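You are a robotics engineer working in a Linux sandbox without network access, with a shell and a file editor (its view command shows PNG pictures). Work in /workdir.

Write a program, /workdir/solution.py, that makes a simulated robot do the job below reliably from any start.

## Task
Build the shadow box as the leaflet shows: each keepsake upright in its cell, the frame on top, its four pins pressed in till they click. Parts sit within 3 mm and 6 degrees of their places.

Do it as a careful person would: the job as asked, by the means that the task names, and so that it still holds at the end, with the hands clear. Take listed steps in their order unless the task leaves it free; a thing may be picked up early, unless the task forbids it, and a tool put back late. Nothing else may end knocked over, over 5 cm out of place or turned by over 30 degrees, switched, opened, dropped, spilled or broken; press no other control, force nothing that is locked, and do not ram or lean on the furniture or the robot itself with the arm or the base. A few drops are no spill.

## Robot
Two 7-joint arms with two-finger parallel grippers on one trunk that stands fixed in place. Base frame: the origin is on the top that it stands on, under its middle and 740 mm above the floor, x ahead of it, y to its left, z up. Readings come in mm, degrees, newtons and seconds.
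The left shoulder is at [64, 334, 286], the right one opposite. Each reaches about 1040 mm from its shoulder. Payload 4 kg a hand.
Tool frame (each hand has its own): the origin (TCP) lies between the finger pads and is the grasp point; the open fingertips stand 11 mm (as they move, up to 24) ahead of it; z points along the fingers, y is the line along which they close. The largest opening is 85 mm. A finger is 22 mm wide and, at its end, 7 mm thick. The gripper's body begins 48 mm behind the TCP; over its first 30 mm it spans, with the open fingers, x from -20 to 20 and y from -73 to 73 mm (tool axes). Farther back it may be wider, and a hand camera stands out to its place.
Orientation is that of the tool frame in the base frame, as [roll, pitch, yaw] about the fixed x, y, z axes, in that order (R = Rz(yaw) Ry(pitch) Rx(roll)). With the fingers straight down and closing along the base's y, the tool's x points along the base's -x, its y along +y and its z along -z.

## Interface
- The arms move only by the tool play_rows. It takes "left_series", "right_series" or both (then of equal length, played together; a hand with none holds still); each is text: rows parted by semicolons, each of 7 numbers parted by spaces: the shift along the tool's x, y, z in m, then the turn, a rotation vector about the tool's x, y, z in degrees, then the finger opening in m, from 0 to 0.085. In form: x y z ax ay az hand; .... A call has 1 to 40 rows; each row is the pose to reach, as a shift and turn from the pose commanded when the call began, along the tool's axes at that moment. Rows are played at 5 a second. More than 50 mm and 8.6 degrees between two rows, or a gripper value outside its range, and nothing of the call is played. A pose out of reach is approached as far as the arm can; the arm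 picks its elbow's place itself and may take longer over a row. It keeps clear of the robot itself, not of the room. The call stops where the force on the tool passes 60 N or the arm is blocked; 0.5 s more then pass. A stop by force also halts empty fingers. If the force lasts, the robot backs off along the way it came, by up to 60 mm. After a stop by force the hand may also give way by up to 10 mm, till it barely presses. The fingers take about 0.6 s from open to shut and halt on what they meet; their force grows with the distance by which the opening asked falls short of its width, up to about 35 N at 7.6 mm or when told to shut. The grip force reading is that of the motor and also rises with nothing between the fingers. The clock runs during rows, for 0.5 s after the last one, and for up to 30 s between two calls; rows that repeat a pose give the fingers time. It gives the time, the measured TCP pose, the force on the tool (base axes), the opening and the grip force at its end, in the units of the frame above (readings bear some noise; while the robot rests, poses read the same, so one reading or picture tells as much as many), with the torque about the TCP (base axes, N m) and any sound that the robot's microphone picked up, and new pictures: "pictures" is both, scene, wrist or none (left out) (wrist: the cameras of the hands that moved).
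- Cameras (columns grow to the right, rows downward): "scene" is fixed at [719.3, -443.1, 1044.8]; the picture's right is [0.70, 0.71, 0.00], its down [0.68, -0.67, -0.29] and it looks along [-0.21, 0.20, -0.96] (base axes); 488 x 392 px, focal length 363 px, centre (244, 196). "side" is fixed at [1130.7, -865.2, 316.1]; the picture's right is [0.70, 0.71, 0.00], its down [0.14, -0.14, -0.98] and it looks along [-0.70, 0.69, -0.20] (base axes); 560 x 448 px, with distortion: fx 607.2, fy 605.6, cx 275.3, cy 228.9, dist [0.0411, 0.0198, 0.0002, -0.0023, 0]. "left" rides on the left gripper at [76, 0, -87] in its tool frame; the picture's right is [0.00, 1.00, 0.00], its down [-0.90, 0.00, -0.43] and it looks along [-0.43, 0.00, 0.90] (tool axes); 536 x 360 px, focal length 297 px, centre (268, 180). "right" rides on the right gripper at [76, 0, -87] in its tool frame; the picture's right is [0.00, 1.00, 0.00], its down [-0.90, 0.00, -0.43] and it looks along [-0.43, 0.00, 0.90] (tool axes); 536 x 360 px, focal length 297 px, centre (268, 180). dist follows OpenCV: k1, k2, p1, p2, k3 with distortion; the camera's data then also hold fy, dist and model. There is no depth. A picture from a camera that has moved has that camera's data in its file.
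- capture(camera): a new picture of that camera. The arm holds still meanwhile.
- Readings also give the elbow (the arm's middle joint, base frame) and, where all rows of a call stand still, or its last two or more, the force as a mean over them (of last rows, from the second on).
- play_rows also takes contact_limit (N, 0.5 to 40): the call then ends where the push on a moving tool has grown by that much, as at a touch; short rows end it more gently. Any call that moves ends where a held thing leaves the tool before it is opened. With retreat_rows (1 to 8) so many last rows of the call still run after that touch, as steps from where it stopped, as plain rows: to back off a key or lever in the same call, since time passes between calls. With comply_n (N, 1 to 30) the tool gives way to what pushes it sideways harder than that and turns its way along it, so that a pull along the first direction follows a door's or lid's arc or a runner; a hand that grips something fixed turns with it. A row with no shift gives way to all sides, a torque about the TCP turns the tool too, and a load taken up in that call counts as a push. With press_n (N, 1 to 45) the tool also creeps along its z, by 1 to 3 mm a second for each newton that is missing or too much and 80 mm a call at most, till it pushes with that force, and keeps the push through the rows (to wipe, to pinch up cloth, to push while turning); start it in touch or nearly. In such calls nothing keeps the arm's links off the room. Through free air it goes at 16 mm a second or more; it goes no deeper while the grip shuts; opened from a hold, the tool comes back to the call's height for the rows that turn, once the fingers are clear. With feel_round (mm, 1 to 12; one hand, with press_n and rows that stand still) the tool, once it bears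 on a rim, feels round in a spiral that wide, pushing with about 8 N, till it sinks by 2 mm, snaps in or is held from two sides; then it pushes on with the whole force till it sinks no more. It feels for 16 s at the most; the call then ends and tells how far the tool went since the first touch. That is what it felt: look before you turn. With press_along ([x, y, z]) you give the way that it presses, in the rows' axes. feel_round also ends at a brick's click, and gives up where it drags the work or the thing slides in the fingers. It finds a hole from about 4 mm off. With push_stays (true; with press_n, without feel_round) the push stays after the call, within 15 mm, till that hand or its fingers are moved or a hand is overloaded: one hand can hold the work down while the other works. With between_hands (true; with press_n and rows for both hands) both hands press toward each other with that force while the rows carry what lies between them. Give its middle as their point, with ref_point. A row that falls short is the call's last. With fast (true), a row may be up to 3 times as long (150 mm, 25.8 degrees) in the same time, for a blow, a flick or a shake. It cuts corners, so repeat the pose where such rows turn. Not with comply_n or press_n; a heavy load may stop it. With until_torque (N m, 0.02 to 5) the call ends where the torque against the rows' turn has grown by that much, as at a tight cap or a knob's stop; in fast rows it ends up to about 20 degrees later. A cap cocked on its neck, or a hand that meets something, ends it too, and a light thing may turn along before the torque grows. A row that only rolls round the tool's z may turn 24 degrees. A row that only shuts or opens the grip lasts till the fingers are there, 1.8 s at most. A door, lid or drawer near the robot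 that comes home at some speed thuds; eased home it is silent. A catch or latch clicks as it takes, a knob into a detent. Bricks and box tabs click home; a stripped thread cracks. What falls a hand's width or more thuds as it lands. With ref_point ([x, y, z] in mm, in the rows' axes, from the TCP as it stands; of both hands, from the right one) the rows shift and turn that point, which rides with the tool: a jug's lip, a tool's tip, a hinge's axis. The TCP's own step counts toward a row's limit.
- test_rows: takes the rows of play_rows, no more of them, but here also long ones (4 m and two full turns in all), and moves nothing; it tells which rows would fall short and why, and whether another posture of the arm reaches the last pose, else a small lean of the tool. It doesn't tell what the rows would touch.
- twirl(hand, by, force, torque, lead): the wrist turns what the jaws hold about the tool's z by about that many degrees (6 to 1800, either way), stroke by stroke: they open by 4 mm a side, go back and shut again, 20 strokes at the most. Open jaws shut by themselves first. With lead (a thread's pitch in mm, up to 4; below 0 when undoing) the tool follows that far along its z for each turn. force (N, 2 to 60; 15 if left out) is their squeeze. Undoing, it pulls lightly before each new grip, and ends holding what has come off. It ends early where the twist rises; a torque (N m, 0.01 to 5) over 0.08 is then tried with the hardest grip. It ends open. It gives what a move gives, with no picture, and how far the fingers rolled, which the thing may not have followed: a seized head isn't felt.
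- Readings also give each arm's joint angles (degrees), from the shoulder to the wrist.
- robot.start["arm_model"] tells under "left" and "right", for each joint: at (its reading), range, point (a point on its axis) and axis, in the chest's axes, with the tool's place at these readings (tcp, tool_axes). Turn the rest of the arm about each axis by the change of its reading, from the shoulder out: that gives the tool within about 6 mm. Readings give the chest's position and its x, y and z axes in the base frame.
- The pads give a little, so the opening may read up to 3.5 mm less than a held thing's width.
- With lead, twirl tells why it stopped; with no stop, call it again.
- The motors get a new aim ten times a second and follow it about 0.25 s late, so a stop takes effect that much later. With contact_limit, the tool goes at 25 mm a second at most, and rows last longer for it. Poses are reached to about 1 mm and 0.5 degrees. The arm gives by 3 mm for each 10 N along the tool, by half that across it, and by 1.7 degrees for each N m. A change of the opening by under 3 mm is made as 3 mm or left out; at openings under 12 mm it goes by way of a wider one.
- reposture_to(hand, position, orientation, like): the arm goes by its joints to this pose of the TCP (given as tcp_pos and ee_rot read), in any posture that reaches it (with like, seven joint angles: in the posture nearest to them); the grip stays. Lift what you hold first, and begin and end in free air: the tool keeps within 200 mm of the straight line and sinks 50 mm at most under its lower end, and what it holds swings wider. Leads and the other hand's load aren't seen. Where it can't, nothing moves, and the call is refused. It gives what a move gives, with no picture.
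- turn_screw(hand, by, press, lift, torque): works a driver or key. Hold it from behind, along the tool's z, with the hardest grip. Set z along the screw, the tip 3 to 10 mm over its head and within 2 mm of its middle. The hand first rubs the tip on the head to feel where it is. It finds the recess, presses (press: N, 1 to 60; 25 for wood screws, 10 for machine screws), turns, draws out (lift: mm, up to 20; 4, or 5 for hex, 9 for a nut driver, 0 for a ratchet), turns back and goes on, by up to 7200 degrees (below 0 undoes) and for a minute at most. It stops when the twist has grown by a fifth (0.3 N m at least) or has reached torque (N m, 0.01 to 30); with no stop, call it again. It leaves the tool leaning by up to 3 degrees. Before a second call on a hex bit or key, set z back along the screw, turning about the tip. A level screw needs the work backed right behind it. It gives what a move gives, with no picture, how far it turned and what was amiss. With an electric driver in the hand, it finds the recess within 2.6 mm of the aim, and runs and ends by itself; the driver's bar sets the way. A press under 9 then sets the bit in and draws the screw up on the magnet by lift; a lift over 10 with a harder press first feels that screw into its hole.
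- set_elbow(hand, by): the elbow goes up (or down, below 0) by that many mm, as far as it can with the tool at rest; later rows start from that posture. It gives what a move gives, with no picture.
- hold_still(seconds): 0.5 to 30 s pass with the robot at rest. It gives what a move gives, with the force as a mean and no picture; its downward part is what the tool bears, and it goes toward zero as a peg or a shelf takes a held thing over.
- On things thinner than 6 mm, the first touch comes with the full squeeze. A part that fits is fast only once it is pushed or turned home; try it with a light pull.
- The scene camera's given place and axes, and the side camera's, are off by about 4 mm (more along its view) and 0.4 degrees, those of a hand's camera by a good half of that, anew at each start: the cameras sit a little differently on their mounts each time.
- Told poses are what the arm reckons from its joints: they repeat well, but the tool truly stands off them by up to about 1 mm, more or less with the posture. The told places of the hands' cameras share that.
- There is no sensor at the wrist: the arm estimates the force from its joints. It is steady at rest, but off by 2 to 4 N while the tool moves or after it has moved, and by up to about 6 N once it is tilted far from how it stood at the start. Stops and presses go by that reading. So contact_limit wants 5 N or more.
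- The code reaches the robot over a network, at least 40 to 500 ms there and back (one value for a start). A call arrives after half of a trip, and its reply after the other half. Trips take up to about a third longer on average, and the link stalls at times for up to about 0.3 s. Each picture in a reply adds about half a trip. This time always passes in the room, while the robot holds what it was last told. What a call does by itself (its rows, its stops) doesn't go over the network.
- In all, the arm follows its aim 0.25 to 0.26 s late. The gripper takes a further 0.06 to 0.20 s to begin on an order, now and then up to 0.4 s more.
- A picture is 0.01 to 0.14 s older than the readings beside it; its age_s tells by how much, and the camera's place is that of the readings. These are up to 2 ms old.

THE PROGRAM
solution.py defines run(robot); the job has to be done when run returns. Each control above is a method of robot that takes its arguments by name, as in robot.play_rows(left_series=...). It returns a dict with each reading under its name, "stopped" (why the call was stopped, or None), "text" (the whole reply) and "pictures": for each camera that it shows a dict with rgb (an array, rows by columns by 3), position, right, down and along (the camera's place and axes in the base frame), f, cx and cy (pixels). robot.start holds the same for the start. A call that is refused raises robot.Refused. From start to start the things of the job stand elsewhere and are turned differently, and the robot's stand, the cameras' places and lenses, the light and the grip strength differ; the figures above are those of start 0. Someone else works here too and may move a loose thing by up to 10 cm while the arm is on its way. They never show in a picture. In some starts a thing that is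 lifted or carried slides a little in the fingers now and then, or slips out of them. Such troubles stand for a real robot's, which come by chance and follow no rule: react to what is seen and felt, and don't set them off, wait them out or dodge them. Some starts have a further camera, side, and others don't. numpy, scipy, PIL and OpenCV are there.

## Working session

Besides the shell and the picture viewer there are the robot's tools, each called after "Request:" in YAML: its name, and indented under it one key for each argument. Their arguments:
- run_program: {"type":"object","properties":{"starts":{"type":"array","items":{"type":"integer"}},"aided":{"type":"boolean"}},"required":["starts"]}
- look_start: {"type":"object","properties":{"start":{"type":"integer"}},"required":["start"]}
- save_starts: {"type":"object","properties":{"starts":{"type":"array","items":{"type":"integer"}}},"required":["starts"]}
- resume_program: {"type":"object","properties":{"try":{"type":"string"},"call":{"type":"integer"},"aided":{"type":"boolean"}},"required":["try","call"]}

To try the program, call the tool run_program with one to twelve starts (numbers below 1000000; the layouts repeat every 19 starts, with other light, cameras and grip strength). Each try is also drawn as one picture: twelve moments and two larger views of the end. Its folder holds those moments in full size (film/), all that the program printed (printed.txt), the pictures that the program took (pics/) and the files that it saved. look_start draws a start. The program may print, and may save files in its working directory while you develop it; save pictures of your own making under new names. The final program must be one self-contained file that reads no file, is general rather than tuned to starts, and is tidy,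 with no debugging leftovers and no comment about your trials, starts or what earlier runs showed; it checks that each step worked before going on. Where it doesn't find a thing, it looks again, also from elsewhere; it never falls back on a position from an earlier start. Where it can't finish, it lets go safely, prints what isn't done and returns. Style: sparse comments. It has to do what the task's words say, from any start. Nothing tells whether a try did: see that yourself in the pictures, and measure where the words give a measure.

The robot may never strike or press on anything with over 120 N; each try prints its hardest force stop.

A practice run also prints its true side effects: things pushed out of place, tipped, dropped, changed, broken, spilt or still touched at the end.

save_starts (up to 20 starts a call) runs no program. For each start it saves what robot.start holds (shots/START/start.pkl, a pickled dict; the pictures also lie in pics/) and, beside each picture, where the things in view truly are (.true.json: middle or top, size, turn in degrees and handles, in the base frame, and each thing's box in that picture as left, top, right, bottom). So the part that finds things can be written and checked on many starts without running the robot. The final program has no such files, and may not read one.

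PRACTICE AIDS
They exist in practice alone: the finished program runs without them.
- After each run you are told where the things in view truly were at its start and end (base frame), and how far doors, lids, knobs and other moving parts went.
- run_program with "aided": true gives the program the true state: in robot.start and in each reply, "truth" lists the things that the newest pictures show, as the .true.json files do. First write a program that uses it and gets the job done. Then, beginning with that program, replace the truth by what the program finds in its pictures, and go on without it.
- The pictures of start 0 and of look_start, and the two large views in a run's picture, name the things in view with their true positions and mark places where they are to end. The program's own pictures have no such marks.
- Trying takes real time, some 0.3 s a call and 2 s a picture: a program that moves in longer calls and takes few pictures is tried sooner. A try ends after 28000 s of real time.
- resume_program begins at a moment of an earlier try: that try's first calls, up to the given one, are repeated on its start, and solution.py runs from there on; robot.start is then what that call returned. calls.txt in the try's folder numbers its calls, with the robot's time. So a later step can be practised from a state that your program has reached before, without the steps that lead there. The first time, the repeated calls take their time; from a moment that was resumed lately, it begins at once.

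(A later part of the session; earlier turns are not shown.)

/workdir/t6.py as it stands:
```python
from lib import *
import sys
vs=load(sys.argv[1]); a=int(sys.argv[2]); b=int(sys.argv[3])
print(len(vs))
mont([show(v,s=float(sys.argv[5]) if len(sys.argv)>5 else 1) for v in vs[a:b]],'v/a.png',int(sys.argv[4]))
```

Request:
run_program:
  starts: [3,4,5,6,8,9,12,13,14,15,18,19]

```text
start 3: the program ran to its end; ended at 673 s after 324 calls; force stops 0; side effects: none; picture: runs/034_start3/film.png
truly, at the start (base frame, mm): keepsake case middle [497.0, -237.0, 18.0], turned -7.0 degrees; lighthouse tile middle [248.0, -205.0, 19.0], turned -3.0 degrees; star tile middle [333.0, -128.0, 17.0], turned 0.0 degrees; boat tile middle [163.0, -282.0, 18.0], turned 3.0 degrees; compass tile middle [113.0, -130.0, 15.0], turned 41.0 degrees; heart tile middle [335.0, -316.0, 18.0], turned 1.0 degrees; bottle tile middle [152.0, 10.0, 10.0], turned 28.0 degrees; house tile middle [248.0, -282.0, 18.0], turned 1.0 degrees; photo tile middle [333.0, -205.0, 17.0], turned -3.0 degrees; spool tile middle [163.0, -205.0, 20.0], turned 0.0 degrees; long divider middle [747.0, -343.0, 17.0], turned 0.0 degrees; short divider middle [747.0, -277.0, 17.0], turned 0.0 degrees; long divider middle [747.0, -310.0, 17.0], turned 0.0 degrees; short divider middle [747.0, -244.0, 17.0], turned 0.0 degrees; glazed frame middle [749.0, -95.0, 20.0], turned -1.0 degrees; corner pin middle [193.0, -129.0, 14.0], turned -35.0 degrees
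truly, at the end (base frame, mm): keepsake case middle [448.0, -221.0, 18.0], turned 3.0 degrees; lighthouse tile middle [387.0, -174.0, 17.0], turned 3.0 degrees; star tile middle [445.0, -169.0, 15.0], turned 3.0 degrees; boat tile middle [503.0, -167.0, 16.0], turned 3.0 degrees; compass tile middle [390.0, -225.0, 15.0], turned -177.0 degrees; heart tile middle [313.0, -315.0, 15.0], turned -3.0 degrees; bottle tile middle [152.0, 10.0, 10.0], turned 28.0 degrees; house tile middle [226.0, -274.0, 18.0], turned 4.0 degrees; photo tile middle [307.0, -192.0, 17.0], turned 0.0 degrees; spool tile middle [138.0, -202.0, 20.0], turned 3.0 degrees; long divider middle [449.0, -246.0, 19.0], turned 3.0 degrees; short divider middle [419.0, -223.0, 19.0], turned 93.0 degrees; long divider middle [447.0, -195.0, 19.0], turned -177.0 degrees; short divider middle [477.0, -219.0, 19.0], turned 93.0 degrees; glazed frame middle [749.0, -95.0, 20.0], turned -1.0 degrees; corner pin middle [170.0, -128.0, 15.0], turned -32.0 degrees
a long divider: it does not come down on the case
the compass: it does not lie in its cell
the compass: it is no longer where it was
the compass: it is not to be seen
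the compass: it is not to be seen
the compass: it is no longer where it was
Not done: the compass, the heart, the bottle, the house, the photo, the spool, the frame, a pin, a pin, a pin, a pin

start 4: the program ran to its end; ended at 461 s after 200 calls; force stops 0; side effects: none; picture: runs/034_start4/film.png
truly, at the start (base frame, mm): keepsake case middle [494.0, -288.0, 18.0], turned 0.0 degrees; lighthouse tile middle [248.0, -205.0, 19.0], turned -3.0 degrees; star tile middle [503.0, -97.0, 9.0], turned -178.0 degrees; boat tile middle [177.0, -282.0, 18.0], turned 97.0 degrees; compass tile middle [147.0, -110.0, 17.0], turned -112.0 degrees; heart tile middle [342.0, -300.0, 18.0], turned 28.0 degrees; bottle tile middle [195.0, 38.0, 10.0], turned 129.0 degrees; house tile middle [248.0, -282.0, 18.0], turned 1.0 degrees; photo tile middle [333.0, -205.0, 17.0], turned -3.0 degrees; spool tile middle [163.0, -205.0, 20.0], turned 0.0 degrees; long divider middle [736.0, -318.0, 17.0], turned -1.0 degrees; short divider middle [737.0, -252.0, 17.0], turned -1.0 degrees; long divider middle [736.0, -285.0, 17.0], turned -1.0 degrees; short divider middle [737.0, -219.0, 17.0], turned -1.0 degrees; glazed frame middle [740.0, -108.0, 20.0], turned -1.0 degrees; corner pin middle [217.0, -76.0, 15.0], turned 33.0 degrees
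truly, at the end (base frame, mm): keepsake case middle [497.0, -283.0, 18.0], turned 1.0 degrees; lighthouse tile middle [248.0, -205.0, 19.0], turned -3.0 degrees; star tile middle [503.0, -97.0, 9.0], turned -178.0 degrees; boat tile middle [177.0, -282.0, 18.0], turned 97.0 degrees; compass tile middle [147.0, -110.0, 17.0], turned -112.0 degrees; heart tile middle [342.0, -300.0, 18.0], turned 28.0 degrees; bottle tile middle [195.0, 38.0, 10.0], turned 129.0 degrees; house tile middle [248.0, -282.0, 18.0], turned 1.0 degrees; photo tile middle [333.0, -205.0, 17.0], turned -3.0 degrees; spool tile middle [163.0, -205.0, 20.0], turned 0.0 degrees; long divider middle [736.0, -317.0, 17.0], turned -1.0 degrees; short divider middle [737.0, -252.0, 17.0], turned -1.0 degrees; long divider middle [492.0, -260.0, 35.0], turned 1.0 degrees; short divider middle [738.0, -219.0, 17.0], turned -1.0 degrees; glazed frame middle [740.0, -108.0, 20.0], turned -1.0 degrees; corner pin middle [217.0, -76.0, 15.0], turned 33.0 degrees
a long divider: it is no longer where it was
a long divider: it does not go into its grooves
a long divider: it is not to be seen
a long divider: it is not to be seen
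a long divider: it is not to be seen
a long divider: it is not to be seen
Not done: a long divider, a short divider, a short divider, the lighthouse, the star, the boat, the compass, the heart, the bottle, the house, the photo, the spool, the frame, a pin, a pin, a pin, a pin

start 5: the program ran to its end; ended at 1907 s after 1074 calls; force stops 0; side effects: none; picture: runs/034_start5/film.png
truly, at the start (base frame, mm): keepsake case middle [496.0, -219.0, 18.0], turned -1.0 degrees; lighthouse tile middle [248.0, -205.0, 19.0], turned -3.0 degrees; star tile middle [333.0, -128.0, 17.0], turned 0.0 degrees; boat tile middle [165.0, -299.0, 18.0], turned 103.0 degrees; compass tile middle [138.0, -103.0, 17.0], turned -22.0 degrees; heart tile middle [333.0, -282.0, 18.0], turned 2.0 degrees; bottle tile middle [248.0, -128.0, 18.0], turned -2.0 degrees; house tile middle [248.0, -282.0, 18.0], turned 1.0 degrees; photo tile middle [333.0, -205.0, 17.0], turned -3.0 degrees; spool tile middle [117.0, -198.0, 19.0], turned 38.0 degrees; long divider middle [751.0, -328.0, 17.0], turned 1.0 degrees; short divider middle [750.0, -262.0, 17.0], turned 1.0 degrees; long divider middle [750.0, -295.0, 17.0], turned 1.0 degrees; short divider middle [749.0, -229.0, 17.0], turned 1.0 degrees; glazed frame middle [747.0, -118.0, 20.0], turned 1.0 degrees; corner pin middle [182.0, -238.0, 15.0], turned -174.0 degrees
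truly, at the end (base frame, mm): keepsake case middle [447.0, -185.0, 18.0], turned 6.0 degrees; lighthouse tile middle [384.0, -141.0, 17.0], turned 6.0 degrees; star tile middle [442.0, -134.0, 15.0], turned 7.0 degrees; boat tile middle [500.0, -129.0, 16.0], turned 6.0 degrees; compass tile middle [389.0, -192.0, 15.0], turned 7.0 degrees; heart tile middle [446.0, -185.0, 16.0], turned 6.0 degrees; bottle tile middle [505.0, -179.0, 16.0], turned 6.0 degrees; house tile middle [393.0, -241.0, 16.0], turned 6.0 degrees; photo tile middle [452.0, -236.0, 15.0], turned 7.0 degrees; spool tile middle [512.0, -228.0, 18.0], turned -174.0 degrees; long divider middle [444.0, -160.0, 19.0], turned -174.0 degrees; short divider middle [477.0, -182.0, 19.0], turned 96.0 degrees; long divider middle [450.0, -210.0, 19.0], turned 6.0 degrees; short divider middle [418.0, -188.0, 19.0], turned 96.0 degrees; glazed frame middle [447.0, -185.0, 41.0], turned 6.0 degrees; corner pin middle [271.0, -197.0, 15.0], turned -90.0 degrees
a pin: it cannot be brought to a hole
a pin: it does not go into its hole
a pin: it cannot be brought to a hole
a pin: it cannot be brought to a hole
a pin: it cannot be brought to a hole
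a pin: it cannot be brought to a hole
a pin: something is in the way of the fingers
Not done: a pin, a pin, a pin

start 6: the program ran to its end; ended at 1015 s after 550 calls; force stops 0; side effects: sb spool broken; picture: runs/034_start6/film.png
truly, at the start (base frame, mm): keepsake case middle [555.0, -192.0, 18.0], turned 0.0 degrees; lighthouse tile middle [298.0, -205.0, 19.0], turned -3.0 degrees; star tile middle [414.0, -114.0, 17.0], turned 106.0 degrees; boat tile middle [191.0, -311.0, 18.0], turned -146.0 degrees; compass tile middle [274.0, -107.0, 17.0], turned 112.0 degrees; heart tile middle [383.0, -282.0, 18.0], turned 2.0 degrees; bottle tile middle [297.0, 30.0, 10.0], turned 70.0 degrees; house tile middle [298.0, -282.0, 18.0], turned 1.0 degrees; photo tile middle [409.0, -203.0, 17.0], turned -97.0 degrees; spool tile middle [193.0, -168.0, 20.0], turned 180.0 degrees; long divider middle [785.0, -331.0, 17.0], turned 0.0 degrees; short divider middle [785.0, -265.0, 17.0], turned 0.0 degrees; long divider middle [785.0, -298.0, 17.0], turned 0.0 degrees; short divider middle [785.0, -232.0, 17.0], turned 0.0 degrees; glazed frame middle [785.0, -121.0, 20.0], turned 0.0 degrees; corner pin middle [223.0, -52.0, 27.0], turned -90.0 degrees
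truly, at the end (base frame, mm): keepsake case middle [564.0, -182.0, 18.0], turned 0.0 degrees; lighthouse tile middle [506.0, -132.0, 17.0], turned 0.0 degrees; star tile middle [565.0, -132.0, 15.0], turned 0.0 degrees; boat tile middle [623.0, -133.0, 16.0], turned 0.0 degrees; compass tile middle [505.0, -183.0, 15.0], turned 0.0 degrees; heart tile middle [565.0, -182.0, 16.0], turned -1.0 degrees; bottle tile middle [623.0, -183.0, 16.0], turned -1.0 degrees; house tile middle [504.0, -232.0, 16.0], turned -1.0 degrees; photo tile middle [563.0, -233.0, 15.0], turned 0.0 degrees; spool tile middle [622.0, -234.0, 18.0], turned 180.0 degrees; long divider middle [564.0, -208.0, 19.0], turned 0.0 degrees; short divider middle [593.0, -183.0, 19.0], turned 90.0 degrees; long divider middle [564.0, -157.0, 19.0], turned 0.0 degrees; short divider middle [534.0, -182.0, 19.0], turned 90.0 degrees; glazed frame middle [564.0, -183.0, 41.0], turned 0.0 degrees; corner pin middle [114.0, -56.0, 7.0], turned 79.0 degrees
the frame: it is no longer where it was
the frame: it does not sit in the case
a pin: the case does not stay in sight
a pin: something is in the way of the fingers
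a pin: something is in the way of the fingers
a pin: something is in the way of the fingers
a pin: something is in the way of the fingers
Not done: a pin, a pin, a pin

start 8: the program ran to its end; ended at 411 s after 214 calls; force stops 0; side effects: none; picture: runs/034_start8/film.png
truly, at the start (base frame, mm): keepsake case middle [502.0, -207.0, 18.0], turned 0.0 degrees; lighthouse tile middle [248.0, -205.0, 19.0], turned -3.0 degrees; star tile middle [333.0, -128.0, 17.0], turned 0.0 degrees; boat tile middle [156.0, -320.0, 17.0], turned -69.0 degrees; compass tile middle [127.0, -122.0, 17.0], turned -111.0 degrees; heart tile middle [340.0, -316.0, 18.0], turned -57.0 degrees; bottle tile middle [248.0, -128.0, 18.0], turned -2.0 degrees; house tile middle [248.0, -282.0, 18.0], turned 1.0 degrees; photo tile middle [333.0, -205.0, 17.0], turned -3.0 degrees; spool tile middle [137.0, -237.0, 20.0], turned 154.0 degrees; long divider middle [737.0, -330.0, 17.0], turned 1.0 degrees; short divider middle [736.0, -264.0, 17.0], turned 1.0 degrees; long divider middle [737.0, -297.0, 17.0], turned 1.0 degrees; short divider middle [735.0, -231.0, 17.0], turned 1.0 degrees; glazed frame middle [733.0, -120.0, 20.0], turned 1.0 degrees; corner pin middle [195.0, -157.0, 15.0], turned -56.0 degrees
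truly, at the end (base frame, mm): keepsake case middle [440.0, -186.0, 18.0], turned 8.0 degrees; lighthouse tile middle [374.0, -144.0, 17.0], turned 6.0 degrees; star tile middle [433.0, -137.0, 15.0], turned 7.0 degrees; boat tile middle [138.0, -324.0, 17.0], turned -62.0 degrees; compass tile middle [85.0, -130.0, 17.0], turned -103.0 degrees; heart tile middle [320.0, -302.0, 16.0], turned -50.0 degrees; bottle tile middle [205.0, -120.0, 18.0], turned 5.0 degrees; house tile middle [225.0, -273.0, 18.0], turned 8.0 degrees; photo tile middle [299.0, -186.0, 17.0], turned 4.0 degrees; spool tile middle [109.0, -243.0, 20.0], turned 162.0 degrees; long divider middle [443.0, -212.0, 19.0], turned 8.0 degrees; short divider middle [469.0, -183.0, 19.0], turned 98.0 degrees; long divider middle [437.0, -161.0, 19.0], turned -172.0 degrees; short divider middle [411.0, -190.0, 19.0], turned 98.0 degrees; glazed frame middle [733.0, -120.0, 20.0], turned 1.0 degrees; corner pin middle [157.0, -154.0, 15.0], turned 100.0 degrees
the boat: it did not come up
the boat: the left hand did not get where it was sent
the boat: the left hand did not get where it was sent
the boat: the left hand did not get where it was sent
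the boat: the left hand did not get where it was sent
Not done: the boat, the compass, the heart, the bottle, the house, the photo, the spool, the frame, a pin, a pin, a pin, a pin

start 9: the program ran to its end; ended at 229 s after 92 calls; force stops 0; side effects: none; picture: runs/034_start9/film.png
truly, at the start (base frame, mm): keepsake case middle [495.0, -182.0, 18.0], turned 0.0 degrees; lighthouse tile middle [248.0, -205.0, 19.0], turned -3.0 degrees; star tile middle [333.0, -128.0, 17.0], turned 0.0 degrees; boat tile middle [163.0, -282.0, 18.0], turned 3.0 degrees; compass tile middle [109.0, -102.0, 14.0], turned 163.0 degrees; heart tile middle [333.0, -282.0, 18.0], turned 2.0 degrees; bottle tile middle [248.0, -128.0, 18.0], turned -2.0 degrees; house tile middle [238.0, -310.0, 18.0], turned -111.0 degrees; photo tile middle [333.0, -205.0, 17.0], turned -3.0 degrees; spool tile middle [137.0, -215.0, 20.0], turned 173.0 degrees; long divider middle [755.0, -319.0, 17.0], turned 2.0 degrees; short divider middle [753.0, -254.0, 17.0], turned 2.0 degrees; long divider middle [754.0, -286.0, 17.0], turned 2.0 degrees; short divider middle [752.0, -221.0, 17.0], turned 2.0 degrees; glazed frame middle [748.0, -110.0, 20.0], turned 2.0 degrees; corner pin middle [186.0, -108.0, 15.0], turned 176.0 degrees
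truly, at the end (base frame, mm): keepsake case middle [495.0, -182.0, 18.0], turned 0.0 degrees; lighthouse tile middle [248.0, -205.0, 19.0], turned -3.0 degrees; star tile middle [333.0, -128.0, 17.0], turned 0.0 degrees; boat tile middle [163.0, -282.0, 18.0], turned 3.0 degrees; compass tile middle [109.0, -102.0, 14.0], turned 163.0 degrees; heart tile middle [333.0, -282.0, 18.0], turned 2.0 degrees; bottle tile middle [248.0, -128.0, 18.0], turned -2.0 degrees; house tile middle [238.0, -310.0, 18.0], turned -111.0 degrees; photo tile middle [333.0, -205.0, 17.0], turned -3.0 degrees; spool tile middle [137.0, -215.0, 20.0], turned 173.0 degrees; long divider middle [755.0, -319.0, 17.0], turned 2.0 degrees; short divider middle [753.0, -254.0, 17.0], turned 2.0 degrees; long divider middle [754.0, -286.0, 17.0], turned 2.0 degrees; short divider middle [752.0, -221.0, 17.0], turned 2.0 degrees; glazed frame middle [748.0, -110.0, 20.0], turned 2.0 degrees; corner pin middle [186.0, -108.0, 15.0], turned 176.0 degrees
a long divider: it is not to be seen
a long divider: it is not to be seen
a long divider: it is not to be seen
a long divider: it is not to be seen
a long divider: it is not to be seen
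Not done: a long divider, a long divider, a short divider, a short divider, the lighthouse, the star, the boat, the compass, the heart, the bottle, the house, the photo, the spool, the frame, a pin, a pin, a pin, a pin

start 12: the program ran to its end; ended at 501 s after 194 calls; force stops 0; side effects: none; picture: runs/034_start12/film.png
truly, at the start (base frame, mm): keepsake case middle [505.0, -192.0, 18.0], turned 0.0 degrees; lighthouse tile middle [248.0, -205.0, 19.0], turned -3.0 degrees; star tile middle [439.0, -56.0, 9.0], turned -87.0 degrees; boat tile middle [163.0, -282.0, 18.0], turned 3.0 degrees; compass tile middle [163.0, -128.0, 17.0], turned -1.0 degrees; heart tile middle [345.0, -307.0, 18.0], turned 80.0 degrees; bottle tile middle [236.0, 45.0, 10.0], turned 83.0 degrees; house tile middle [248.0, -282.0, 18.0], turned 1.0 degrees; photo tile middle [351.0, -174.0, 17.0], turned 128.0 degrees; spool tile middle [163.0, -205.0, 20.0], turned 0.0 degrees; long divider middle [746.0, -339.0, 17.0], turned 0.0 degrees; short divider middle [746.0, -273.0, 17.0], turned 0.0 degrees; long divider middle [746.0, -306.0, 17.0], turned 0.0 degrees; short divider middle [746.0, -240.0, 17.0], turned 0.0 degrees; glazed frame middle [752.0, -101.0, 20.0], turned -14.0 degrees; corner pin middle [136.0, 52.0, 7.0], turned -110.0 degrees
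truly, at the end (base frame, mm): keepsake case middle [431.0, -159.0, 20.0], turned 13.0 degrees; lighthouse tile middle [204.0, -190.0, 19.0], turned 10.0 degrees; star tile middle [436.0, -51.0, 9.0], turned -84.0 degrees; boat tile middle [138.0, -284.0, 18.0], turned 16.0 degrees; compass tile middle [105.0, -134.0, 17.0], turned 12.0 degrees; heart tile middle [321.0, -269.0, 18.0], turned 92.0 degrees; bottle tile middle [236.0, 45.0, 10.0], turned 83.0 degrees; house tile middle [221.0, -265.0, 18.0], turned 14.0 degrees; photo tile middle [286.0, -140.0, 17.0], turned 133.0 degrees; spool tile middle [121.0, -209.0, 20.0], turned 13.0 degrees; long divider middle [742.0, -345.0, 23.0], turned 0.0 degrees; short divider middle [746.0, -273.0, 17.0], turned 0.0 degrees; long divider middle [426.0, -134.0, 21.0], turned -167.0 degrees; short divider middle [746.0, -240.0, 17.0], turned 0.0 degrees; glazed frame middle [752.0, -101.0, 20.0], turned -14.0 degrees; corner pin middle [45.0, -196.0, 7.0], turned 31.0 degrees
a long divider: it does not go into its grooves
a long divider: it is not to be seen
a long divider: it is not to be seen
a long divider: it is not to be seen
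a long divider: it is not to be seen
Not done: a long divider, a short divider, a short divider, the lighthouse, the star, the boat, the compass, the heart, the bottle, the house, the photo, the spool, the frame, a pin, a pin, a pin, a pin

start 13: the program ran to its end; ended at 428 s after 216 calls; force stops 0; side effects: none; picture: runs/034_start13/film.png
truly, at the start (base frame, mm): keepsake case middle [497.0, -186.0, 18.0], turned -4.0 degrees; lighthouse tile middle [248.0, -205.0, 19.0], turned -3.0 degrees; star tile middle [333.0, -128.0, 17.0], turned 0.0 degrees; boat tile middle [155.0, -295.0, 18.0], turned 30.0 degrees; compass tile middle [105.0, -78.0, 14.0], turned 24.0 degrees; heart tile middle [333.0, -282.0, 18.0], turned 2.0 degrees; bottle tile middle [209.0, 47.0, 10.0], turned -91.0 degrees; house tile middle [248.0, -282.0, 18.0], turned 1.0 degrees; photo tile middle [333.0, -205.0, 17.0], turned -3.0 degrees; spool tile middle [163.0, -205.0, 20.0], turned 0.0 degrees; long divider middle [752.0, -331.0, 17.0], turned 3.0 degrees; short divider middle [749.0, -265.0, 17.0], turned 3.0 degrees; long divider middle [750.0, -298.0, 17.0], turned 3.0 degrees; short divider middle [747.0, -232.0, 17.0], turned 3.0 degrees; glazed frame middle [741.0, -121.0, 20.0], turned 3.0 degrees; corner pin middle [168.0, -84.0, 15.0], turned -102.0 degrees
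truly, at the end (base frame, mm): keepsake case middle [444.0, -181.0, 18.0], turned 5.0 degrees; lighthouse tile middle [380.0, 242.0, 12.0], turned 81.0 degrees; star tile middle [299.0, -124.0, 17.0], turned 5.0 degrees; boat tile middle [136.0, -306.0, 18.0], turned 35.0 degrees; compass tile middle [70.0, -89.0, 14.0], turned 16.0 degrees; heart tile middle [313.0, -277.0, 18.0], turned 7.0 degrees; bottle tile middle [209.0, 47.0, 10.0], turned -91.0 degrees; house tile middle [228.0, -285.0, 18.0], turned 6.0 degrees; photo tile middle [306.0, -201.0, 17.0], turned 2.0 degrees; spool tile middle [137.0, -215.0, 20.0], turned 5.0 degrees; long divider middle [446.0, -206.0, 19.0], turned 5.0 degrees; short divider middle [473.0, -178.0, 19.0], turned 95.0 degrees; long divider middle [442.0, -156.0, 19.0], turned -175.0 degrees; short divider middle [414.0, -184.0, 19.0], turned 95.0 degrees; glazed frame middle [741.0, -123.0, 20.0], turned 3.0 degrees; corner pin middle [146.0, -96.0, 15.0], turned -8.0 degrees
the lighthouse: it does not lie in its cell
the lighthouse: it is no longer where it was
the lighthouse: it is no longer where it was
the lighthouse: it is no longer where it was
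the lighthouse: it is no longer where it was
Not done: the lighthouse, the star, the boat, the compass, the heart, the bottle, the house, the photo, the spool, the frame, a pin, a pin, a pin, a pin

start 14: the program ran to its end; ended at 1122 s after 565 calls; force stops 0; side effects: none; picture: runs/034_start14/film.png
truly, at the start (base frame, mm): keepsake case middle [518.0, -219.0, 18.0], turned 90.0 degrees; lighthouse tile middle [248.0, -205.0, 19.0], turned -3.0 degrees; star tile middle [333.0, -128.0, 17.0], turned 0.0 degrees; boat tile middle [163.0, -282.0, 18.0], turned 3.0 degrees; compass tile middle [227.0, -131.0, 17.0], turned -49.0 degrees; heart tile middle [333.0, -282.0, 18.0], turned 2.0 degrees; bottle tile middle [170.0, 28.0, 10.0], turned 102.0 degrees; house tile middle [248.0, -282.0, 18.0], turned 1.0 degrees; photo tile middle [333.0, -205.0, 17.0], turned -3.0 degrees; spool tile middle [118.0, -198.0, 19.0], turned -154.0 degrees; long divider middle [748.0, -326.0, 17.0], turned 0.0 degrees; short divider middle [748.0, -260.0, 17.0], turned 0.0 degrees; long divider middle [748.0, -293.0, 17.0], turned 0.0 degrees; short divider middle [748.0, -227.0, 17.0], turned 0.0 degrees; glazed frame middle [745.0, -91.0, 20.0], turned 7.0 degrees; corner pin middle [173.0, -52.0, 27.0], turned -90.0 degrees
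truly, at the end (base frame, mm): keepsake case middle [522.0, -226.0, 18.0], turned 88.0 degrees; lighthouse tile middle [469.0, -282.0, 17.0], turned 88.0 degrees; star tile middle [470.0, -224.0, 15.0], turned 89.0 degrees; boat tile middle [473.0, -165.0, 16.0], turned 88.0 degrees; compass tile middle [519.0, -283.0, 15.0], turned 88.0 degrees; heart tile middle [520.0, -225.0, 16.0], turned 88.0 degrees; bottle tile middle [524.0, -167.0, 16.0], turned 88.0 degrees; house tile middle [570.0, -286.0, 16.0], turned 87.0 degrees; photo tile middle [572.0, -227.0, 15.0], turned 88.0 degrees; spool tile middle [574.0, -169.0, 18.0], turned 88.0 degrees; long divider middle [547.0, -226.0, 19.0], turned 88.0 degrees; short divider middle [520.0, -255.0, 19.0], turned -2.0 degrees; long divider middle [496.0, -225.0, 19.0], turned 88.0 degrees; short divider middle [522.0, -196.0, 19.0], turned -2.0 degrees; glazed frame middle [522.0, -226.0, 41.0], turned 88.0 degrees; corner pin middle [444.0, -130.0, 44.0], turned 38.0 degrees
a pin: it is not in its hole
a pin: stopped in row 9 (right hand): the held thing left the tool; the commanded pose is now the measured one
The shadow box is built.

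start 15: the program ran to its end; ended at 598 s after 288 calls; force stops 0; side effects: none; picture: runs/034_start15/film.png
truly, at the start (base frame, mm): keepsake case middle [505.0, -192.0, 18.0], turned 0.0 degrees; lighthouse tile middle [248.0, -205.0, 19.0], turned -3.0 degrees; star tile middle [441.0, -56.0, 9.0], turned -45.0 degrees; boat tile middle [163.0, -282.0, 18.0], turned 3.0 degrees; compass tile middle [163.0, -128.0, 17.0], turned -1.0 degrees; heart tile middle [355.0, -320.0, 17.0], turned -25.0 degrees; bottle tile middle [226.0, 29.0, 10.0], turned 173.0 degrees; house tile middle [248.0, -282.0, 18.0], turned 1.0 degrees; photo tile middle [328.0, -169.0, 17.0], turned -53.0 degrees; spool tile middle [163.0, -205.0, 20.0], turned 0.0 degrees; long divider middle [735.0, -314.0, 17.0], turned -4.0 degrees; short divider middle [740.0, -248.0, 17.0], turned -4.0 degrees; long divider middle [737.0, -281.0, 17.0], turned -4.0 degrees; short divider middle [742.0, -215.0, 17.0], turned -4.0 degrees; glazed frame middle [749.0, -105.0, 20.0], turned -4.0 degrees; corner pin middle [221.0, -74.0, 14.0], turned -121.0 degrees
truly, at the end (base frame, mm): keepsake case middle [443.0, -151.0, 20.0], turned 4.0 degrees; lighthouse tile middle [204.0, -189.0, 19.0], turned 10.0 degrees; star tile middle [449.0, -42.0, 9.0], turned -50.0 degrees; boat tile middle [138.0, -282.0, 18.0], turned 16.0 degrees; compass tile middle [105.0, -132.0, 17.0], turned 12.0 degrees; heart tile middle [336.0, -305.0, 14.0], turned -28.0 degrees; bottle tile middle [226.0, 29.0, 10.0], turned 173.0 degrees; house tile middle [221.0, -264.0, 18.0], turned 14.0 degrees; photo tile middle [274.0, -136.0, 17.0], turned -40.0 degrees; spool tile middle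 [121.0, -207.0, 20.0], turned 13.0 degrees; long divider middle [441.0, -126.0, 21.0], turned 4.0 degrees; short divider middle [740.0, -247.0, 17.0], turned -4.0 degrees; long divider middle [738.0, -292.0, 14.0], turned -4.0 degrees; short divider middle [742.0, -214.0, 17.0], turned -4.0 degrees; glazed frame middle [749.0, -104.0, 20.0], turned -4.0 degrees; corner pin middle [146.0, -73.0, 15.0], turned -109.0 degrees
a long divider: it is no longer where it was
a long divider: it is no longer where it was
a long divider: it does not go into its grooves
a long divider: it is not to be seen
a long divider: it is not to be seen
a long divider: it is not to be seen
a long divider: it is not to be seen
a long divider: it is not to be seen
Not done: a long divider, a short divider, a short divider, the lighthouse, the star, the boat, the compass, the heart, the bottle, the house, the photo, the spool, the frame, a pin, a pin, a pin, a pin

start 18: the program ran to its end; ended at 404 s after 228 calls; force stops 0; side effects: none; picture: runs/034_start18/film.png
truly, at the start (base frame, mm): keepsake case middle [502.0, -246.0, 18.0], turned 102.0 degrees; lighthouse tile middle [259.0, -202.0, 19.0], turned -108.0 degrees; star tile middle [475.0, -59.0, 9.0], turned 137.0 degrees; boat tile middle [178.0, -317.0, 18.0], turned 176.0 degrees; compass tile middle [156.0, -105.0, 17.0], turned -71.0 degrees; heart tile middle [333.0, -282.0, 18.0], turned 2.0 degrees; bottle tile middle [296.0, -98.0, 18.0], turned 8.0 degrees; house tile middle [248.0, -282.0, 18.0], turned 1.0 degrees; photo tile middle [337.0, -168.0, 17.0], turned -87.0 degrees; spool tile middle [173.0, -215.0, 20.0], turned 112.0 degrees; long divider middle [748.0, -346.0, 17.0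], turned 2.0 degrees; short divider middle [745.0, -280.0, 17.0], turned 2.0 degrees; long divider middle [747.0, -313.0, 17.0], turned 2.0 degrees; short divider middle [744.0, -247.0, 17.0], turned 2.0 degrees; glazed frame middle [740.0, -136.0, 20.0], turned 2.0 degrees; corner pin middle [211.0, -79.0, 15.0], turned -180.0 degrees
truly, at the end (base frame, mm): keepsake case middle [500.0, -329.0, 18.0], turned 165.0 degrees; lighthouse tile middle [230.0, -189.0, 19.0], turned -104.0 degrees; star tile middle [475.0, -59.0, 9.0], turned 137.0 degrees; boat tile middle [157.0, -310.0, 18.0], turned 180.0 degrees; compass tile middle [121.0, -100.0, 17.0], turned -67.0 degrees; heart tile middle [310.0, -264.0, 18.0], turned 6.0 degrees; bottle tile middle [260.0, -83.0, 18.0], turned 12.0 degrees; house tile middle [225.0, -270.0, 18.0], turned 5.0 degrees; photo tile middle [305.0, -150.0, 17.0], turned -82.0 degrees; spool tile middle [146.0, -208.0, 20.0], turned 117.0 degrees; long divider middle [506.0, -304.0, 19.0], turned 165.0 degrees; short divider middle [745.0, -279.0, 17.0], turned 2.0 degrees; long divider middle [493.0, -354.0, 19.0], turned 166.0 degrees; short divider middle [744.0, -246.0, 17.0], turned 2.0 degrees; glazed frame middle [740.0, -136.0, 20.0], turned 2.0 degrees; corner pin middle [173.0, -67.0, 15.0], turned 94.0 degrees
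a short divider: the case is not to be seen
a short divider: the case is not to be seen
a short divider: it is no longer where it was
a short divider: the case is not to be seen
a short divider: it does not sit in the fingers as it should
Not done: a short divider, a short divider, the lighthouse, the star, the boat, the compass, the heart, the bottle, the house, the photo, the spool, the frame, a pin, a pin, a pin, a pin

start 19: the program ran to its end; ended at 516 s after 252 calls; force stops 0; side effects: none; picture: runs/034_start19/film.png
truly, at the start (base frame, mm): keepsake case middle [508.0, -192.0, 18.0], turned 0.0 degrees; lighthouse tile middle [239.0, -167.0, 19.0], turned -72.0 degrees; star tile middle [349.0, -108.0, 17.0], turned -5.0 degrees; boat tile middle [150.0, -320.0, 17.0], turned 105.0 degrees; compass tile middle [163.0, -128.0, 17.0], turned -1.0 degrees; heart tile middle [333.0, -282.0, 18.0], turned 2.0 degrees; bottle tile middle [196.0, 47.0, 10.0], turned -98.0 degrees; house tile middle [242.0, -296.0, 18.0], turned -141.0 degrees; photo tile middle [333.0, -205.0, 17.0], turned -3.0 degrees; spool tile middle [130.0, -228.0, 20.0], turned -99.0 degrees; long divider middle [746.0, -340.0, 17.0], turned 0.0 degrees; short divider middle [746.0, -274.0, 17.0], turned 0.0 degrees; long divider middle [746.0, -307.0, 17.0], turned 0.0 degrees; short divider middle [746.0, -241.0, 17.0], turned 0.0 degrees; glazed frame middle [737.0, -95.0, 20.0], turned -7.0 degrees; corner pin middle [142.0, -74.0, 15.0], turned 168.0 degrees
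truly, at the end (base frame, mm): keepsake case middle [429.0, -156.0, 18.0], turned 11.0 degrees; lighthouse tile middle [361.0, -118.0, 17.0], turned 11.0 degrees; star tile middle [418.0, -105.0, 15.0], turned 11.0 degrees; boat tile middle [463.0, -110.0, 42.0], turned 19.0 degrees; compass tile middle [111.0, -139.0, 17.0], turned 10.0 degrees; heart tile middle [307.0, -258.0, 18.0], turned 13.0 degrees; bottle tile middle [196.0, 47.0, 10.0], turned -98.0 degrees; house tile middle [221.0, -289.0, 18.0], turned -130.0 degrees; photo tile middle [293.0, -182.0, 17.0], turned 8.0 degrees; spool tile middle [98.0, -243.0, 20.0], turned -88.0 degrees; long divider middle [424.0, -131.0, 19.0], turned -169.0 degrees; short divider middle [458.0, -150.0, 19.0], turned 101.0 degrees; long divider middle [434.0, -181.0, 19.0], turned 11.0 degrees; short divider middle [400.0, -162.0, 19.0], turned 101.0 degrees; glazed frame middle [737.0, -95.0, 20.0], turned -7.0 degrees; corner pin middle [80.0, -93.0, 15.0], turned -96.0 degrees
the star: it was not gripped
the boat: the left hand did not get where it was sent
the boat: the left hand did not get where it was sent
the boat: the left hand did not get where it was sent
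the boat: the left hand did not get where it was sent
the boat: the left hand did not get where it was sent
Not done: the boat, the compass, the heart, the bottle, the house, the photo, the spool, the frame, a pin, a pin, a pin, a pin
```

```bash
cd /workdir && cut -c1-170 runs/034_start3/log.txt | sed -n 18,75p
```

```text
    #9 calibrate/look_at r call 33
  case moved [ 1.18 -0.43  0.2   0.34] 1.00 197.00 [0.06 0.05 0.03]
    #10 calibrate/look_at r call 35
    #11 calibrate/look_at r call 37
    #12 calibrate/look_at r call 39
    #13 calibrate/look_at r call 41
calibrated [ 496.8 -237.    36.    -6.7    0. ] [ 0.07  0.57  0.32 -0.   -0.22 -0.04] [(1.0, 0.27), (1.0, 0.14), (1.0, 0.16), (0.96, 0.12)]
    cp 19 call 41
STEP finding the kit 92.50
board [ 247.4 -174.9    7.8    0.1    0. ] 0.90 223.24
rack [ 759. -274.   20.]
    cp 18 call 41
STEP a long divider 92.50
    #14 find_divider/look_at r call 43
dividers [(157, array([ 746.3, -277.3,   30. ,    0.6,    0.1])), (181, array([ 746.5, -310.3,   30. ,    0.6,    0. ]))]
    #15 fit_divider r call 45
  seen [-0.53 -0.05 -0.    0.    0.   -0.16] 0.66 48.63
   gripped at [ 753.3 -309.7   41.6] err [ 0.  -0.6  0.  -0.1  0.2 -0.2] F [0.1 1.  0.1] w 2.90  
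    #16 square_up/hover r call 52
  case moved [ 0.5   0.38  0.2  -0.06] 0.99 80.00 [0.19 0.07 0.05]
SETBACK a long divider it does not come down on the case
   recover at [ 499.9 -155.9   61.5] err [-0.4 -0.1  0.2  0.  -0.2  0.1] F [-0.9  1.   0.9] w 0.00  
STEP a long divider 123.50
    #17 find_divider/look_at r call 57
dividers [(157, array([ 745.7, -243.7,   30. ,    0.5,    0.1])), (157, array([ 745.9, -276.7,   30. ,    0.5,    0.1])), (181, array([ 746.4, -309.6,   29.9,    0.6,    
    #18 fit_divider r call 59
  seen [-0.24 -0.43  0.    0.    0.   -0.09] 0.65 48.52
   gripped at [ 753.2 -309.9   41.5] err [-0.3 -0.1  0.  -0.  -0.   0.3] F [-0.4  0.  -1.2] w 2.90  
    #19 square_up/hover r call 66
  case moved [-35.4    9.82  -1.15  10.1 ] 0.93 40.00 [5.   0.05 0.08]
    #20 follow_case/look_at r call 68
  case moved [-49.86   6.5   -0.62  10.08] 1.00 137.35 [0.05 0.07 0.04]
    #21 square_up/hover r call 70
  case moved [0.69 0.82 0.59 0.05] 0.89 71.71 [0.19 0.08 0.06]
   on wall 1.1 at [ 436.9 -143.4   74.7] err [ 0.   0.4  0.   0.1 -0.6  0.2] F [0.6 1.7 2. ] w 2.90 stopped in row 10 (right hand): the force on the tool changed by as mu
   rocked 0.1 at [ 437.5 -143.3   73.8] err [ 0.5  0.5 -3.1 -0.1  0.   0. ] F [-1.4  1.1  7.7] w 2.90  
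   eased 0.0 at [ 437.7 -143.    73.7] err [ 0.   0.3 -0.6  0.   0.1  0. ] F [-1.2  0.3  6.2] w 2.90  
    #22 fit_divider/hover r call 76
  in hand [ 2.59 -0.34  0.    0.   -0.    0.05] 0.92 30.21 2.90
  case moved [-0.38 -0.06 -1.1  -0.08] 0.99 124.84 [0.04 0.06 0.03]
   entered at [ 443.  -199.8   69.4] err [-0.1  0.  -0.3  0.1 -0.1  0.1] F [1.  0.5 1.3] w 2.90  
   down 0.1 at [ 443.  -198.9   43.8] err [ 0.6  0.2 -2.5  0.   0.1  0.2] F [-0.2  1.7  6.5] w 2.90  
    cp 17 call 82
STEP a long divider 177.70
    #23 find_divider/look_at r call 84
dividers [(157, array([ 745.9, -243.6,   30. ,    0.6,    0.1])), (157, array([ 746. , -276.5,   30. ,    0.5,    0. ])), (181, array([ 746.2, -342.2,   30. ,    0.5,    
    #24 fit_divider r call 86
  seen [ 0.31 -0.68 -0.   -0.    0.    0.12] 0.80 60.23
   gripped at [ 753.7 -342.9   41.6] err [-0.1  0.1  0.  -0.1 -0.1  0. ] F [0.2 0.  1.1] w 2.90  
    #25 square_up/hover r call 93
  case moved [-1.01 -0.95  1.31 -0.  ] 0.91 74.00 [0.2  0.07 0.05]
   on wall 0.0 at [ 460.4 -303.7   73.7] err [ 0.3 -0.5  0.1 -0.1 -0.1  0.2] F [-0.6 -0.9  1.1] w 2.90 stopped in row 9 (right hand): the force on the tool changed by as 
   rocked -0.8 at [ 461.3 -303.6   72.9] err [ 2.3 -0.5 -2.6 -0.1  0.5 -0.3] F [0.4 0.6 3.9] w 2.90  
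   eased -0.8 at [ 461.1 -303.6   72.9] err [ 0.1 -0.  -0.7 -0.  -0.   0. ] F [0.1 0.8 1.9] w 2.90  
    #26 fit_divider/hover r call 99
  in hand [ 1.72 -0.29 -0.    0.    0.    0.03] 0.97 32.00 2.90
  case moved [ 0.72 -0.03 -1.01  0.02] 1.00 128.00 [0.04 0.06 0.03]
   entered at [ 456.2 -247.8   69.8] err [ 1.2 -0.4 -0.8  0.1  0.   0. ] F [2.3 1.4 1.7] w 2.90  
```

```bash
cd /workdir && for s in 5 8 12 13 15 18 19; do echo == $s; grep -n "case moved" runs/034_start$s/log.txt | awk -F'[][]' '{split($2,a," "); if (a[1]^2+a[2]^2>9) print}' | head -8 | cut -c1-110; done
```

```text
== 5
37:  case moved [-42.67  29.05  -0.3    7.99] 1.00 64.00 [5.   0.05 0.06]
39:  case moved [-55.19  27.55   0.26   8.06] 1.00 144.84 [0.06 0.05 0.04]
== 8
37:  case moved [-53.97  25.27  -0.16   7.53] 1.00 60.00 [5.   0.05 0.06]
39:  case moved [-62.31  23.66  -0.18   7.56] 0.98 149.24 [0.06 0.06 0.03]
== 12
10:  case moved [-2.12 -5.44  1.28  0.09] 0.95 189.00 [0.06 0.05 0.04]
19:  case moved [0.64 3.57 2.09 0.14] 1.00 194.00 [0.06 0.05 0.03]
37:  case moved [-75.41  28.9    0.68  11.44] 0.99 76.00 [0.13 0.06 0.05]
== 13
37:  case moved [-55.18   0.76  -0.06   9.41] 0.81 59.87 [0.22 0.04 0.08]
== 15
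10:  case moved [-2.04  3.18  0.44 -0.47] 1.00 203.00 [0.05 0.05 0.03]
51:  case moved [-82.22  22.72   0.91  12.03] 0.61 54.04 [0.29 0.07 0.07]
53:  case moved [-75.04  22.85   2.19  11.92] 0.91 150.41 [0.06 0.06 0.04]
== 18
10:  case moved [ 3.14 -0.58  5.34  0.17] 0.96 189.00 [0.06 0.05 0.04]
73:  case moved [-87.04  35.68   1.02 -26.83] 0.98 86.00 [0.27 0.06 0.05]
85:  case moved [ 24.14 -24.26  -0.34  -0.02] 0.50 97.00 [0.15 0.26 0.06]
91:  case moved [  0.72 -24.67  -0.31  -0.03] 0.53 93.00 [0.2  0.27 0.07]
101:  case moved [  0.27 -24.5   -0.13   0.13] 0.95 94.00 [0.05 0.27 0.04]
111:  case moved [23.74 24.41 -0.02 -0.03] 0.34 69.01 [0.21 0.34 0.06]
144:  case moved [23.92 23.99 -0.64  0.13] 0.36 74.00 [0.2  0.31 0.06]
== 19
37:  case moved [-78.45  36.58  -0.38  10.53] 1.00 96.00 [0.08 0.05 0.03]
```

```bash
cd /workdir && awk '$1>=41 && $1<=67' runs/034_start3/trace.txt | cut -c1-230
```

```text
42 97.9 right at [ 758.4 -270.3  139.8] rot [-179.6, 2.9, 90.1] q [ 5.8 68.1 -1.7 20.9  4.5 91.8 83.7] F [-0.4  0.2  0.2] w 85.3 []
44 103.0 right at [ 754.3 -309.9   72.9] rot [-180.0, -20.3, 0.6] q [  8.1  52.1  12.4  73.9 -16.1  35.1  10.1] F [ 0.6  1.4 -0.2] w 18.5 []
46 104.3 right at [ 753.5 -309.6   63.5] rot [179.9, -20.2, 0.7] q [  8.   52.8  12.1  74.3 -16.2  34.1  10.3] F [1.6 0.2 0.1] w 18.5 []
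47 106.0 right at [ 753.4 -309.6   41.8] rot [179.9, -20.2, 0.7] q [  7.7  54.7  11.4  74.9 -16.5  31.7  10.7] F [0.3 1.2 0.2] w 18.5 []
48 107.7 right at [ 753.3 -309.7   41.6] rot [179.9, -20.2, 0.7] q [  7.7  54.7  11.5  74.9 -16.5  31.6  10.6] F [0.1 1.  0.1] w 2.9 []
49 109.1 right at [ 753.2 -310.1   58.1] rot [179.9, -20.3, 0.7] q [  7.8  53.2  11.8  74.5 -16.2  33.4  10.3] F [ 0.   1.2 -1.6] w 2.9 []
50 110.4 right at [ 753.3 -310.1   71.8] rot [179.9, -20.2, 0.7] q [  8.   52.1  12.2  74.1 -15.8  35.   10. ] F [ 0.5  0.8 -0.2] w 0.0 ['stopped in row 3 (right hand): the held thing left the tool; the commanded pose is now the m
51 116.7 right at [ 498.4 -156.3   91.7] rot [-179.9, -19.7, 173.2] q [ -1.2  53.2 -34.6  77.4  17.4  73.8 140.1] F [ 1.  -0.3 -0.7] w 0.0 []
53 119.9 right at [ 499.9 -155.9   61.5] rot [-179.9, -19.8, 173.1] q [ -0.9  55.9 -33.8  78.   18.5  70.7 139.9] F [-0.9  1.   0.9] w 0.0 []
54 121.8 right at [ 500.  -155.8   61.7] rot [-179.9, -19.8, 173.1] q [ -0.9  55.9 -33.8  78.   18.5  70.7 139.9] F [-0.5  0.3  1.6] w 6.0 []
55 123.5 right at [ 499.7 -155.6   86.9] rot [-179.9, -19.7, 173.1] q [ -1.2  53.7 -34.7  77.2  17.7  73.5 139.9] F [-0.2  0.6 -0.6] w 6.0 []
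56 127.1 right at [ 758.7 -269.9  139. ] rot [180.0, 2.8, 90.2] q [  4.3  67.7 -10.7  22.6  12.7  90.5  81.8] F [-1.1  0.9 -0.5] w 85.3 []
58 132.2 right at [ 754.1 -310.1   72.5] rot [-179.8, -20.1, 0.6] q [ 3.6 52.   3.9 73.3 -5.  34.7  2.4] F [0.2 1.7 0.7] w 17.9 []
60 133.6 right at [ 752.9 -310.4   63. ] rot [-179.9, -20.0, 0.6] q [ 3.6 52.6  3.8 73.9 -5.  33.6  2.5] F [0.8 1.3 1.8] w 17.9 []
61 135.2 right at [ 753.2 -310.    41.5] rot [-179.9, -19.9, 0.7] q [ 3.5 54.5  3.6 74.4 -5.1 31.3  2.6] F [ 0.   0.1 -0.3] w 17.9 []
62 136.7 right at [ 753.2 -309.9   41.5] rot [-179.9, -20.0, 0.2] q [ 3.7 54.5  3.9 74.4 -5.1 31.3  2.1] F [-0.4  0.  -1.2] w 2.9 []
63 138.4 right at [ 753.2 -309.9   57.7] rot [-179.9, -20.0, 0.2] q [ 3.8 53.1  4.  74.1 -5.  33.   2. ] F [ 0.4  0.4 -1.5] w 2.9 []
64 139.7 right at [ 753.4 -309.9   71.1] rot [-179.9, -20.0, 0.2] q [ 3.9 52.   4.1 73.5 -4.9 34.6  1.9] F [ 0.6  0.5 -2.1] w 2.9 []
65 145.9 right at [ 500.2 -155.9   91.8] rot [-179.9, -20.2, 173.3] q [ -4.9  56.5 -43.7  76.2  24.4  76.7 134.9] F [ 1.8 -0.2  1.3] w 2.9 []
67 149.5 right at [ 516.9 -283.2  187.5] rot [179.9, -10.2, 113.3] q [-21.6  33.9 -33.3  90.1   8.9  63.7 101.6] F [0.5 0.8 0.7] w 2.9 []
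```

```bash
cd /workdir && rm -f v/a.png && python3 t6.py 034_start3 14 22 4 0.6 && ls runs/034_start3 runs/034_start3/film | head -70 | tr '\n' ' '
```

```text
69
runs/034_start3: calls.txt cp_11.pkl cp_12.pkl cp_13.pkl cp_14.pkl cp_15.pkl cp_16.pkl cp_17.pkl cp_18.pkl cp_19.pkl cp_20.pkl cp_21.pkl film film.png log.txt pics printed.txt solution.py trace.txt views.pkl  runs/034_start3/film: 00_0s.png 01_31s.png 02_56s.png 03_98s.png 04_123s.png 05_160s.png 06_204s.png 07_258s.png 08_327s.png 09_456s.png 10_564s.png 11_673s.png 
```

View /workdir/v/a.png

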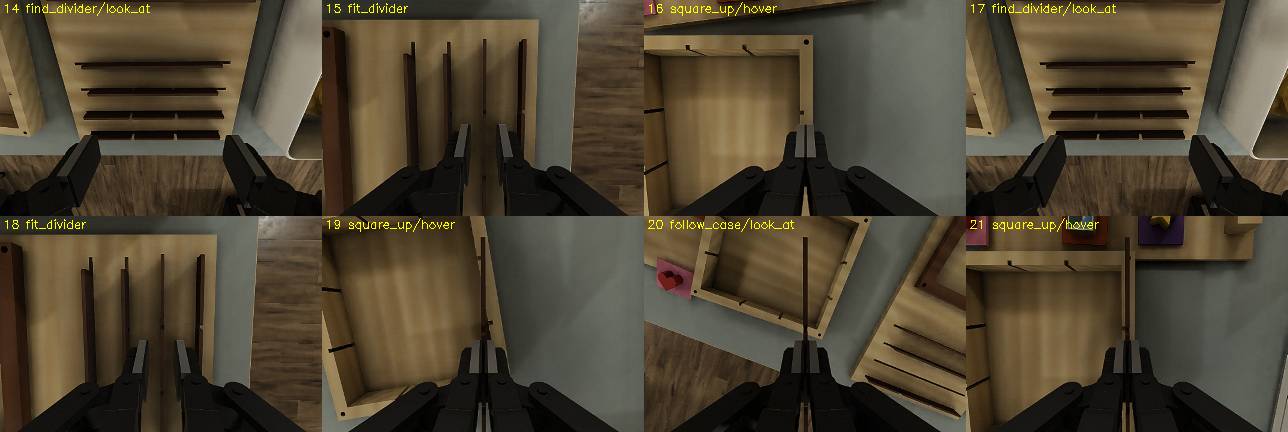

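```bash
cd /workdir && for s in 5 8 12 13 19 6 4 14; do echo == $s; awk '$1>=49 && $1<=51' runs/034_start$s/trace.txt | cut -c1-200; done; sed -n 50,53p runs/034_start5/calls.txt | cut -c1-1500
```

```text
== 5
49 93.8 right at [ 758.6 -326.4   57.3] rot [179.8, -20.2, 1.1] q [  5.3  53.7  10.2  73.2 -14.6  34.   11.1] F [ 1.4  1.5 -2.8] w 2.7 []
50 95.0 right at [ 758.1 -326.1   72. ] rot [179.8, -20.2, 1.1] q [  5.5  52.5  10.4  72.9 -14.3  35.5  10.8] F [ 0.9  0.7 -2.7] w 2.7 []
51 101.6 right at [ 491.  -137.3   91.9] rot [179.8, -20.1, 178.8] q [  0.9  54.3 -36.7  76.3  19.4  75.5 141.5] F [0.1 0.3 0.2] w 2.7 []
== 8
49 99.6 right at [ 742.9 -297.6   57.2] rot [179.8, -19.9, 1.3] q [  8.   52.2   9.5  76.7 -12.5  32.1   7.4] F [-2.2  1.3 -0.2] w 3.0 []
50 100.9 right at [ 743.  -297.4   71.6] rot [179.8, -20.0, 1.3] q [  8.1  51.    9.8  76.3 -12.2  33.6   7.1] F [-0.9 -0.7 -1.6] w 3.0 []
51 107.3 right at [ 494.2 -127.1   91.1] rot [-180.0, -20.2, 179.9] q [  1.9  55.5 -37.9  74.4  20.8  76.9 140.9] F [-0.9 -1.7 -0.5] w 3.0 []
== 12
49 121.3 right at [ 752.1 -305.9   56.6] rot [179.9, -20.0, 0.2] q [  6.9  53.2   9.   74.4 -11.5  33.1   6. ] F [0.9 0.2 0.7] w 2.9 []
50 122.9 right at [ 752.8 -305.3   71. ] rot [179.9, -20.0, 0.2] q [  7.1  52.1   9.3  73.8 -11.3  34.8   5.7] F [ 0.6  0.3 -0.8] w 2.9 []
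51 129.8 right at [ 498.  -110.4   91.4] rot [-179.9, -20.2, -180.0] q [  3.9  56.6 -38.   71.7  20.9  78.2 139.9] F [ 1.1  0.4 -1.7] w 2.9 []
== 13
49 96.5 right at [ 758.2 -296.6   57.4] rot [180.0, -20.0, 2.9] q [  7.8  53.9  10.4  72.7 -14.7  34.5  10.5] F [ 0.8 -0.7  0.2] w 2.9 []
50 97.8 right at [ 758.8 -296.9   72.2] rot [180.0, -20.0, 2.9] q [  8.   52.8  10.7  72.1 -14.4  36.2  10.1] F [ 2.1 -0.5  0.7] w 2.9 []
51 104.0 right at [ 497.2 -104.7   91.8] rot [-179.8, -20.1, 175.2] q [  4.8  55.4 -35.1  72.4  17.4  76.2 137.5] F [ 3.2 -0.5  0.7] w 2.9 []
== 19
49 105.1 right at [ 752.4 -339.8   57.7] rot [179.9, -20.0, 0.0] q [  3.8  53.1   9.3  74.4 -13.7  33.4  10.8] F [-0.1 -0.5 -0.8] w 2.7 []
50 106.5 right at [ 752.1 -339.7   71.9] rot [179.9, -20.0, 0.0] q [  3.9  51.9   9.6  74.  -13.5  35.1  10.4] F [-0.6 -0.3  0.3] w 2.7 []
51 113.1 right at [ 499.7 -111.9   91.7] rot [-179.8, -19.9, -179.8] q [  4.9  55.9 -35.6  71.7  19.3  77.7 141.6] F [ 0.3 -1.   0.7] w 2.7 []
== 6
49 98.3 right at [ 793.7 -297.7   57.7] rot [179.7, -20.1, 0.6] q [ 6.3 58.1  7.6 62.6 -8.1 39.7  2.5] F [ 0.9 -1.3  0.4] w 2.7 []
50 99.5 right at [ 793.8 -298.    71.7] rot [179.7, -20.1, 0.6] q [ 6.3 57.   7.7 62.1 -8.  41.2  2.4] F [-1.8 -1.  -0.4] w 2.7 []
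51 102.1 right at [ 562.5 -111.6   91.3] rot [-180.0, -19.9, 0.5] q [ 41.5  37.4  19.3 103.9  -7.   22.5 -21.3] F [-0.1  0.8  1.1] w 2.7 []
== 4
50 122.4 right at [ 741.2 -285.1   71.9] rot [180.0, -20.1, -0.9] q [ 12.3  51.1  14.8  76.8 -17.1  33.9   6.7] F [-0.3 -1.8 -2. ] w 17.6 []
== 14
49 98.6 right at [ 756.1 -294.5   58.2] rot [-180.0, -20.1, 0.1] q [  9.7  53.7  12.7  73.3 -15.9  34.3   7.9] F [0.6 0.2 0.6] w 2.7 []
50 99.8 right at [ 756.4 -294.3   72.1] rot [-180.0, -20.1, 0.1] q [  9.9  52.6  13.   72.8 -15.6  35.9   7.5] F [-0.3  0.5 -0.3] w 2.7 []
51 103.8 right at [ 438.3 -213.9   92.1] rot [-179.8, -20.1, 90.3] q [-21.9  35.1 -32.6 116.6  -3.9  31.2  88.2] F [-1.3 -1.2 -0.3] w 2.7 []
50 95.0 s play_rows
51 101.6 s play_rows
52 101.7 s capture
53 111.2 s play_rows
```

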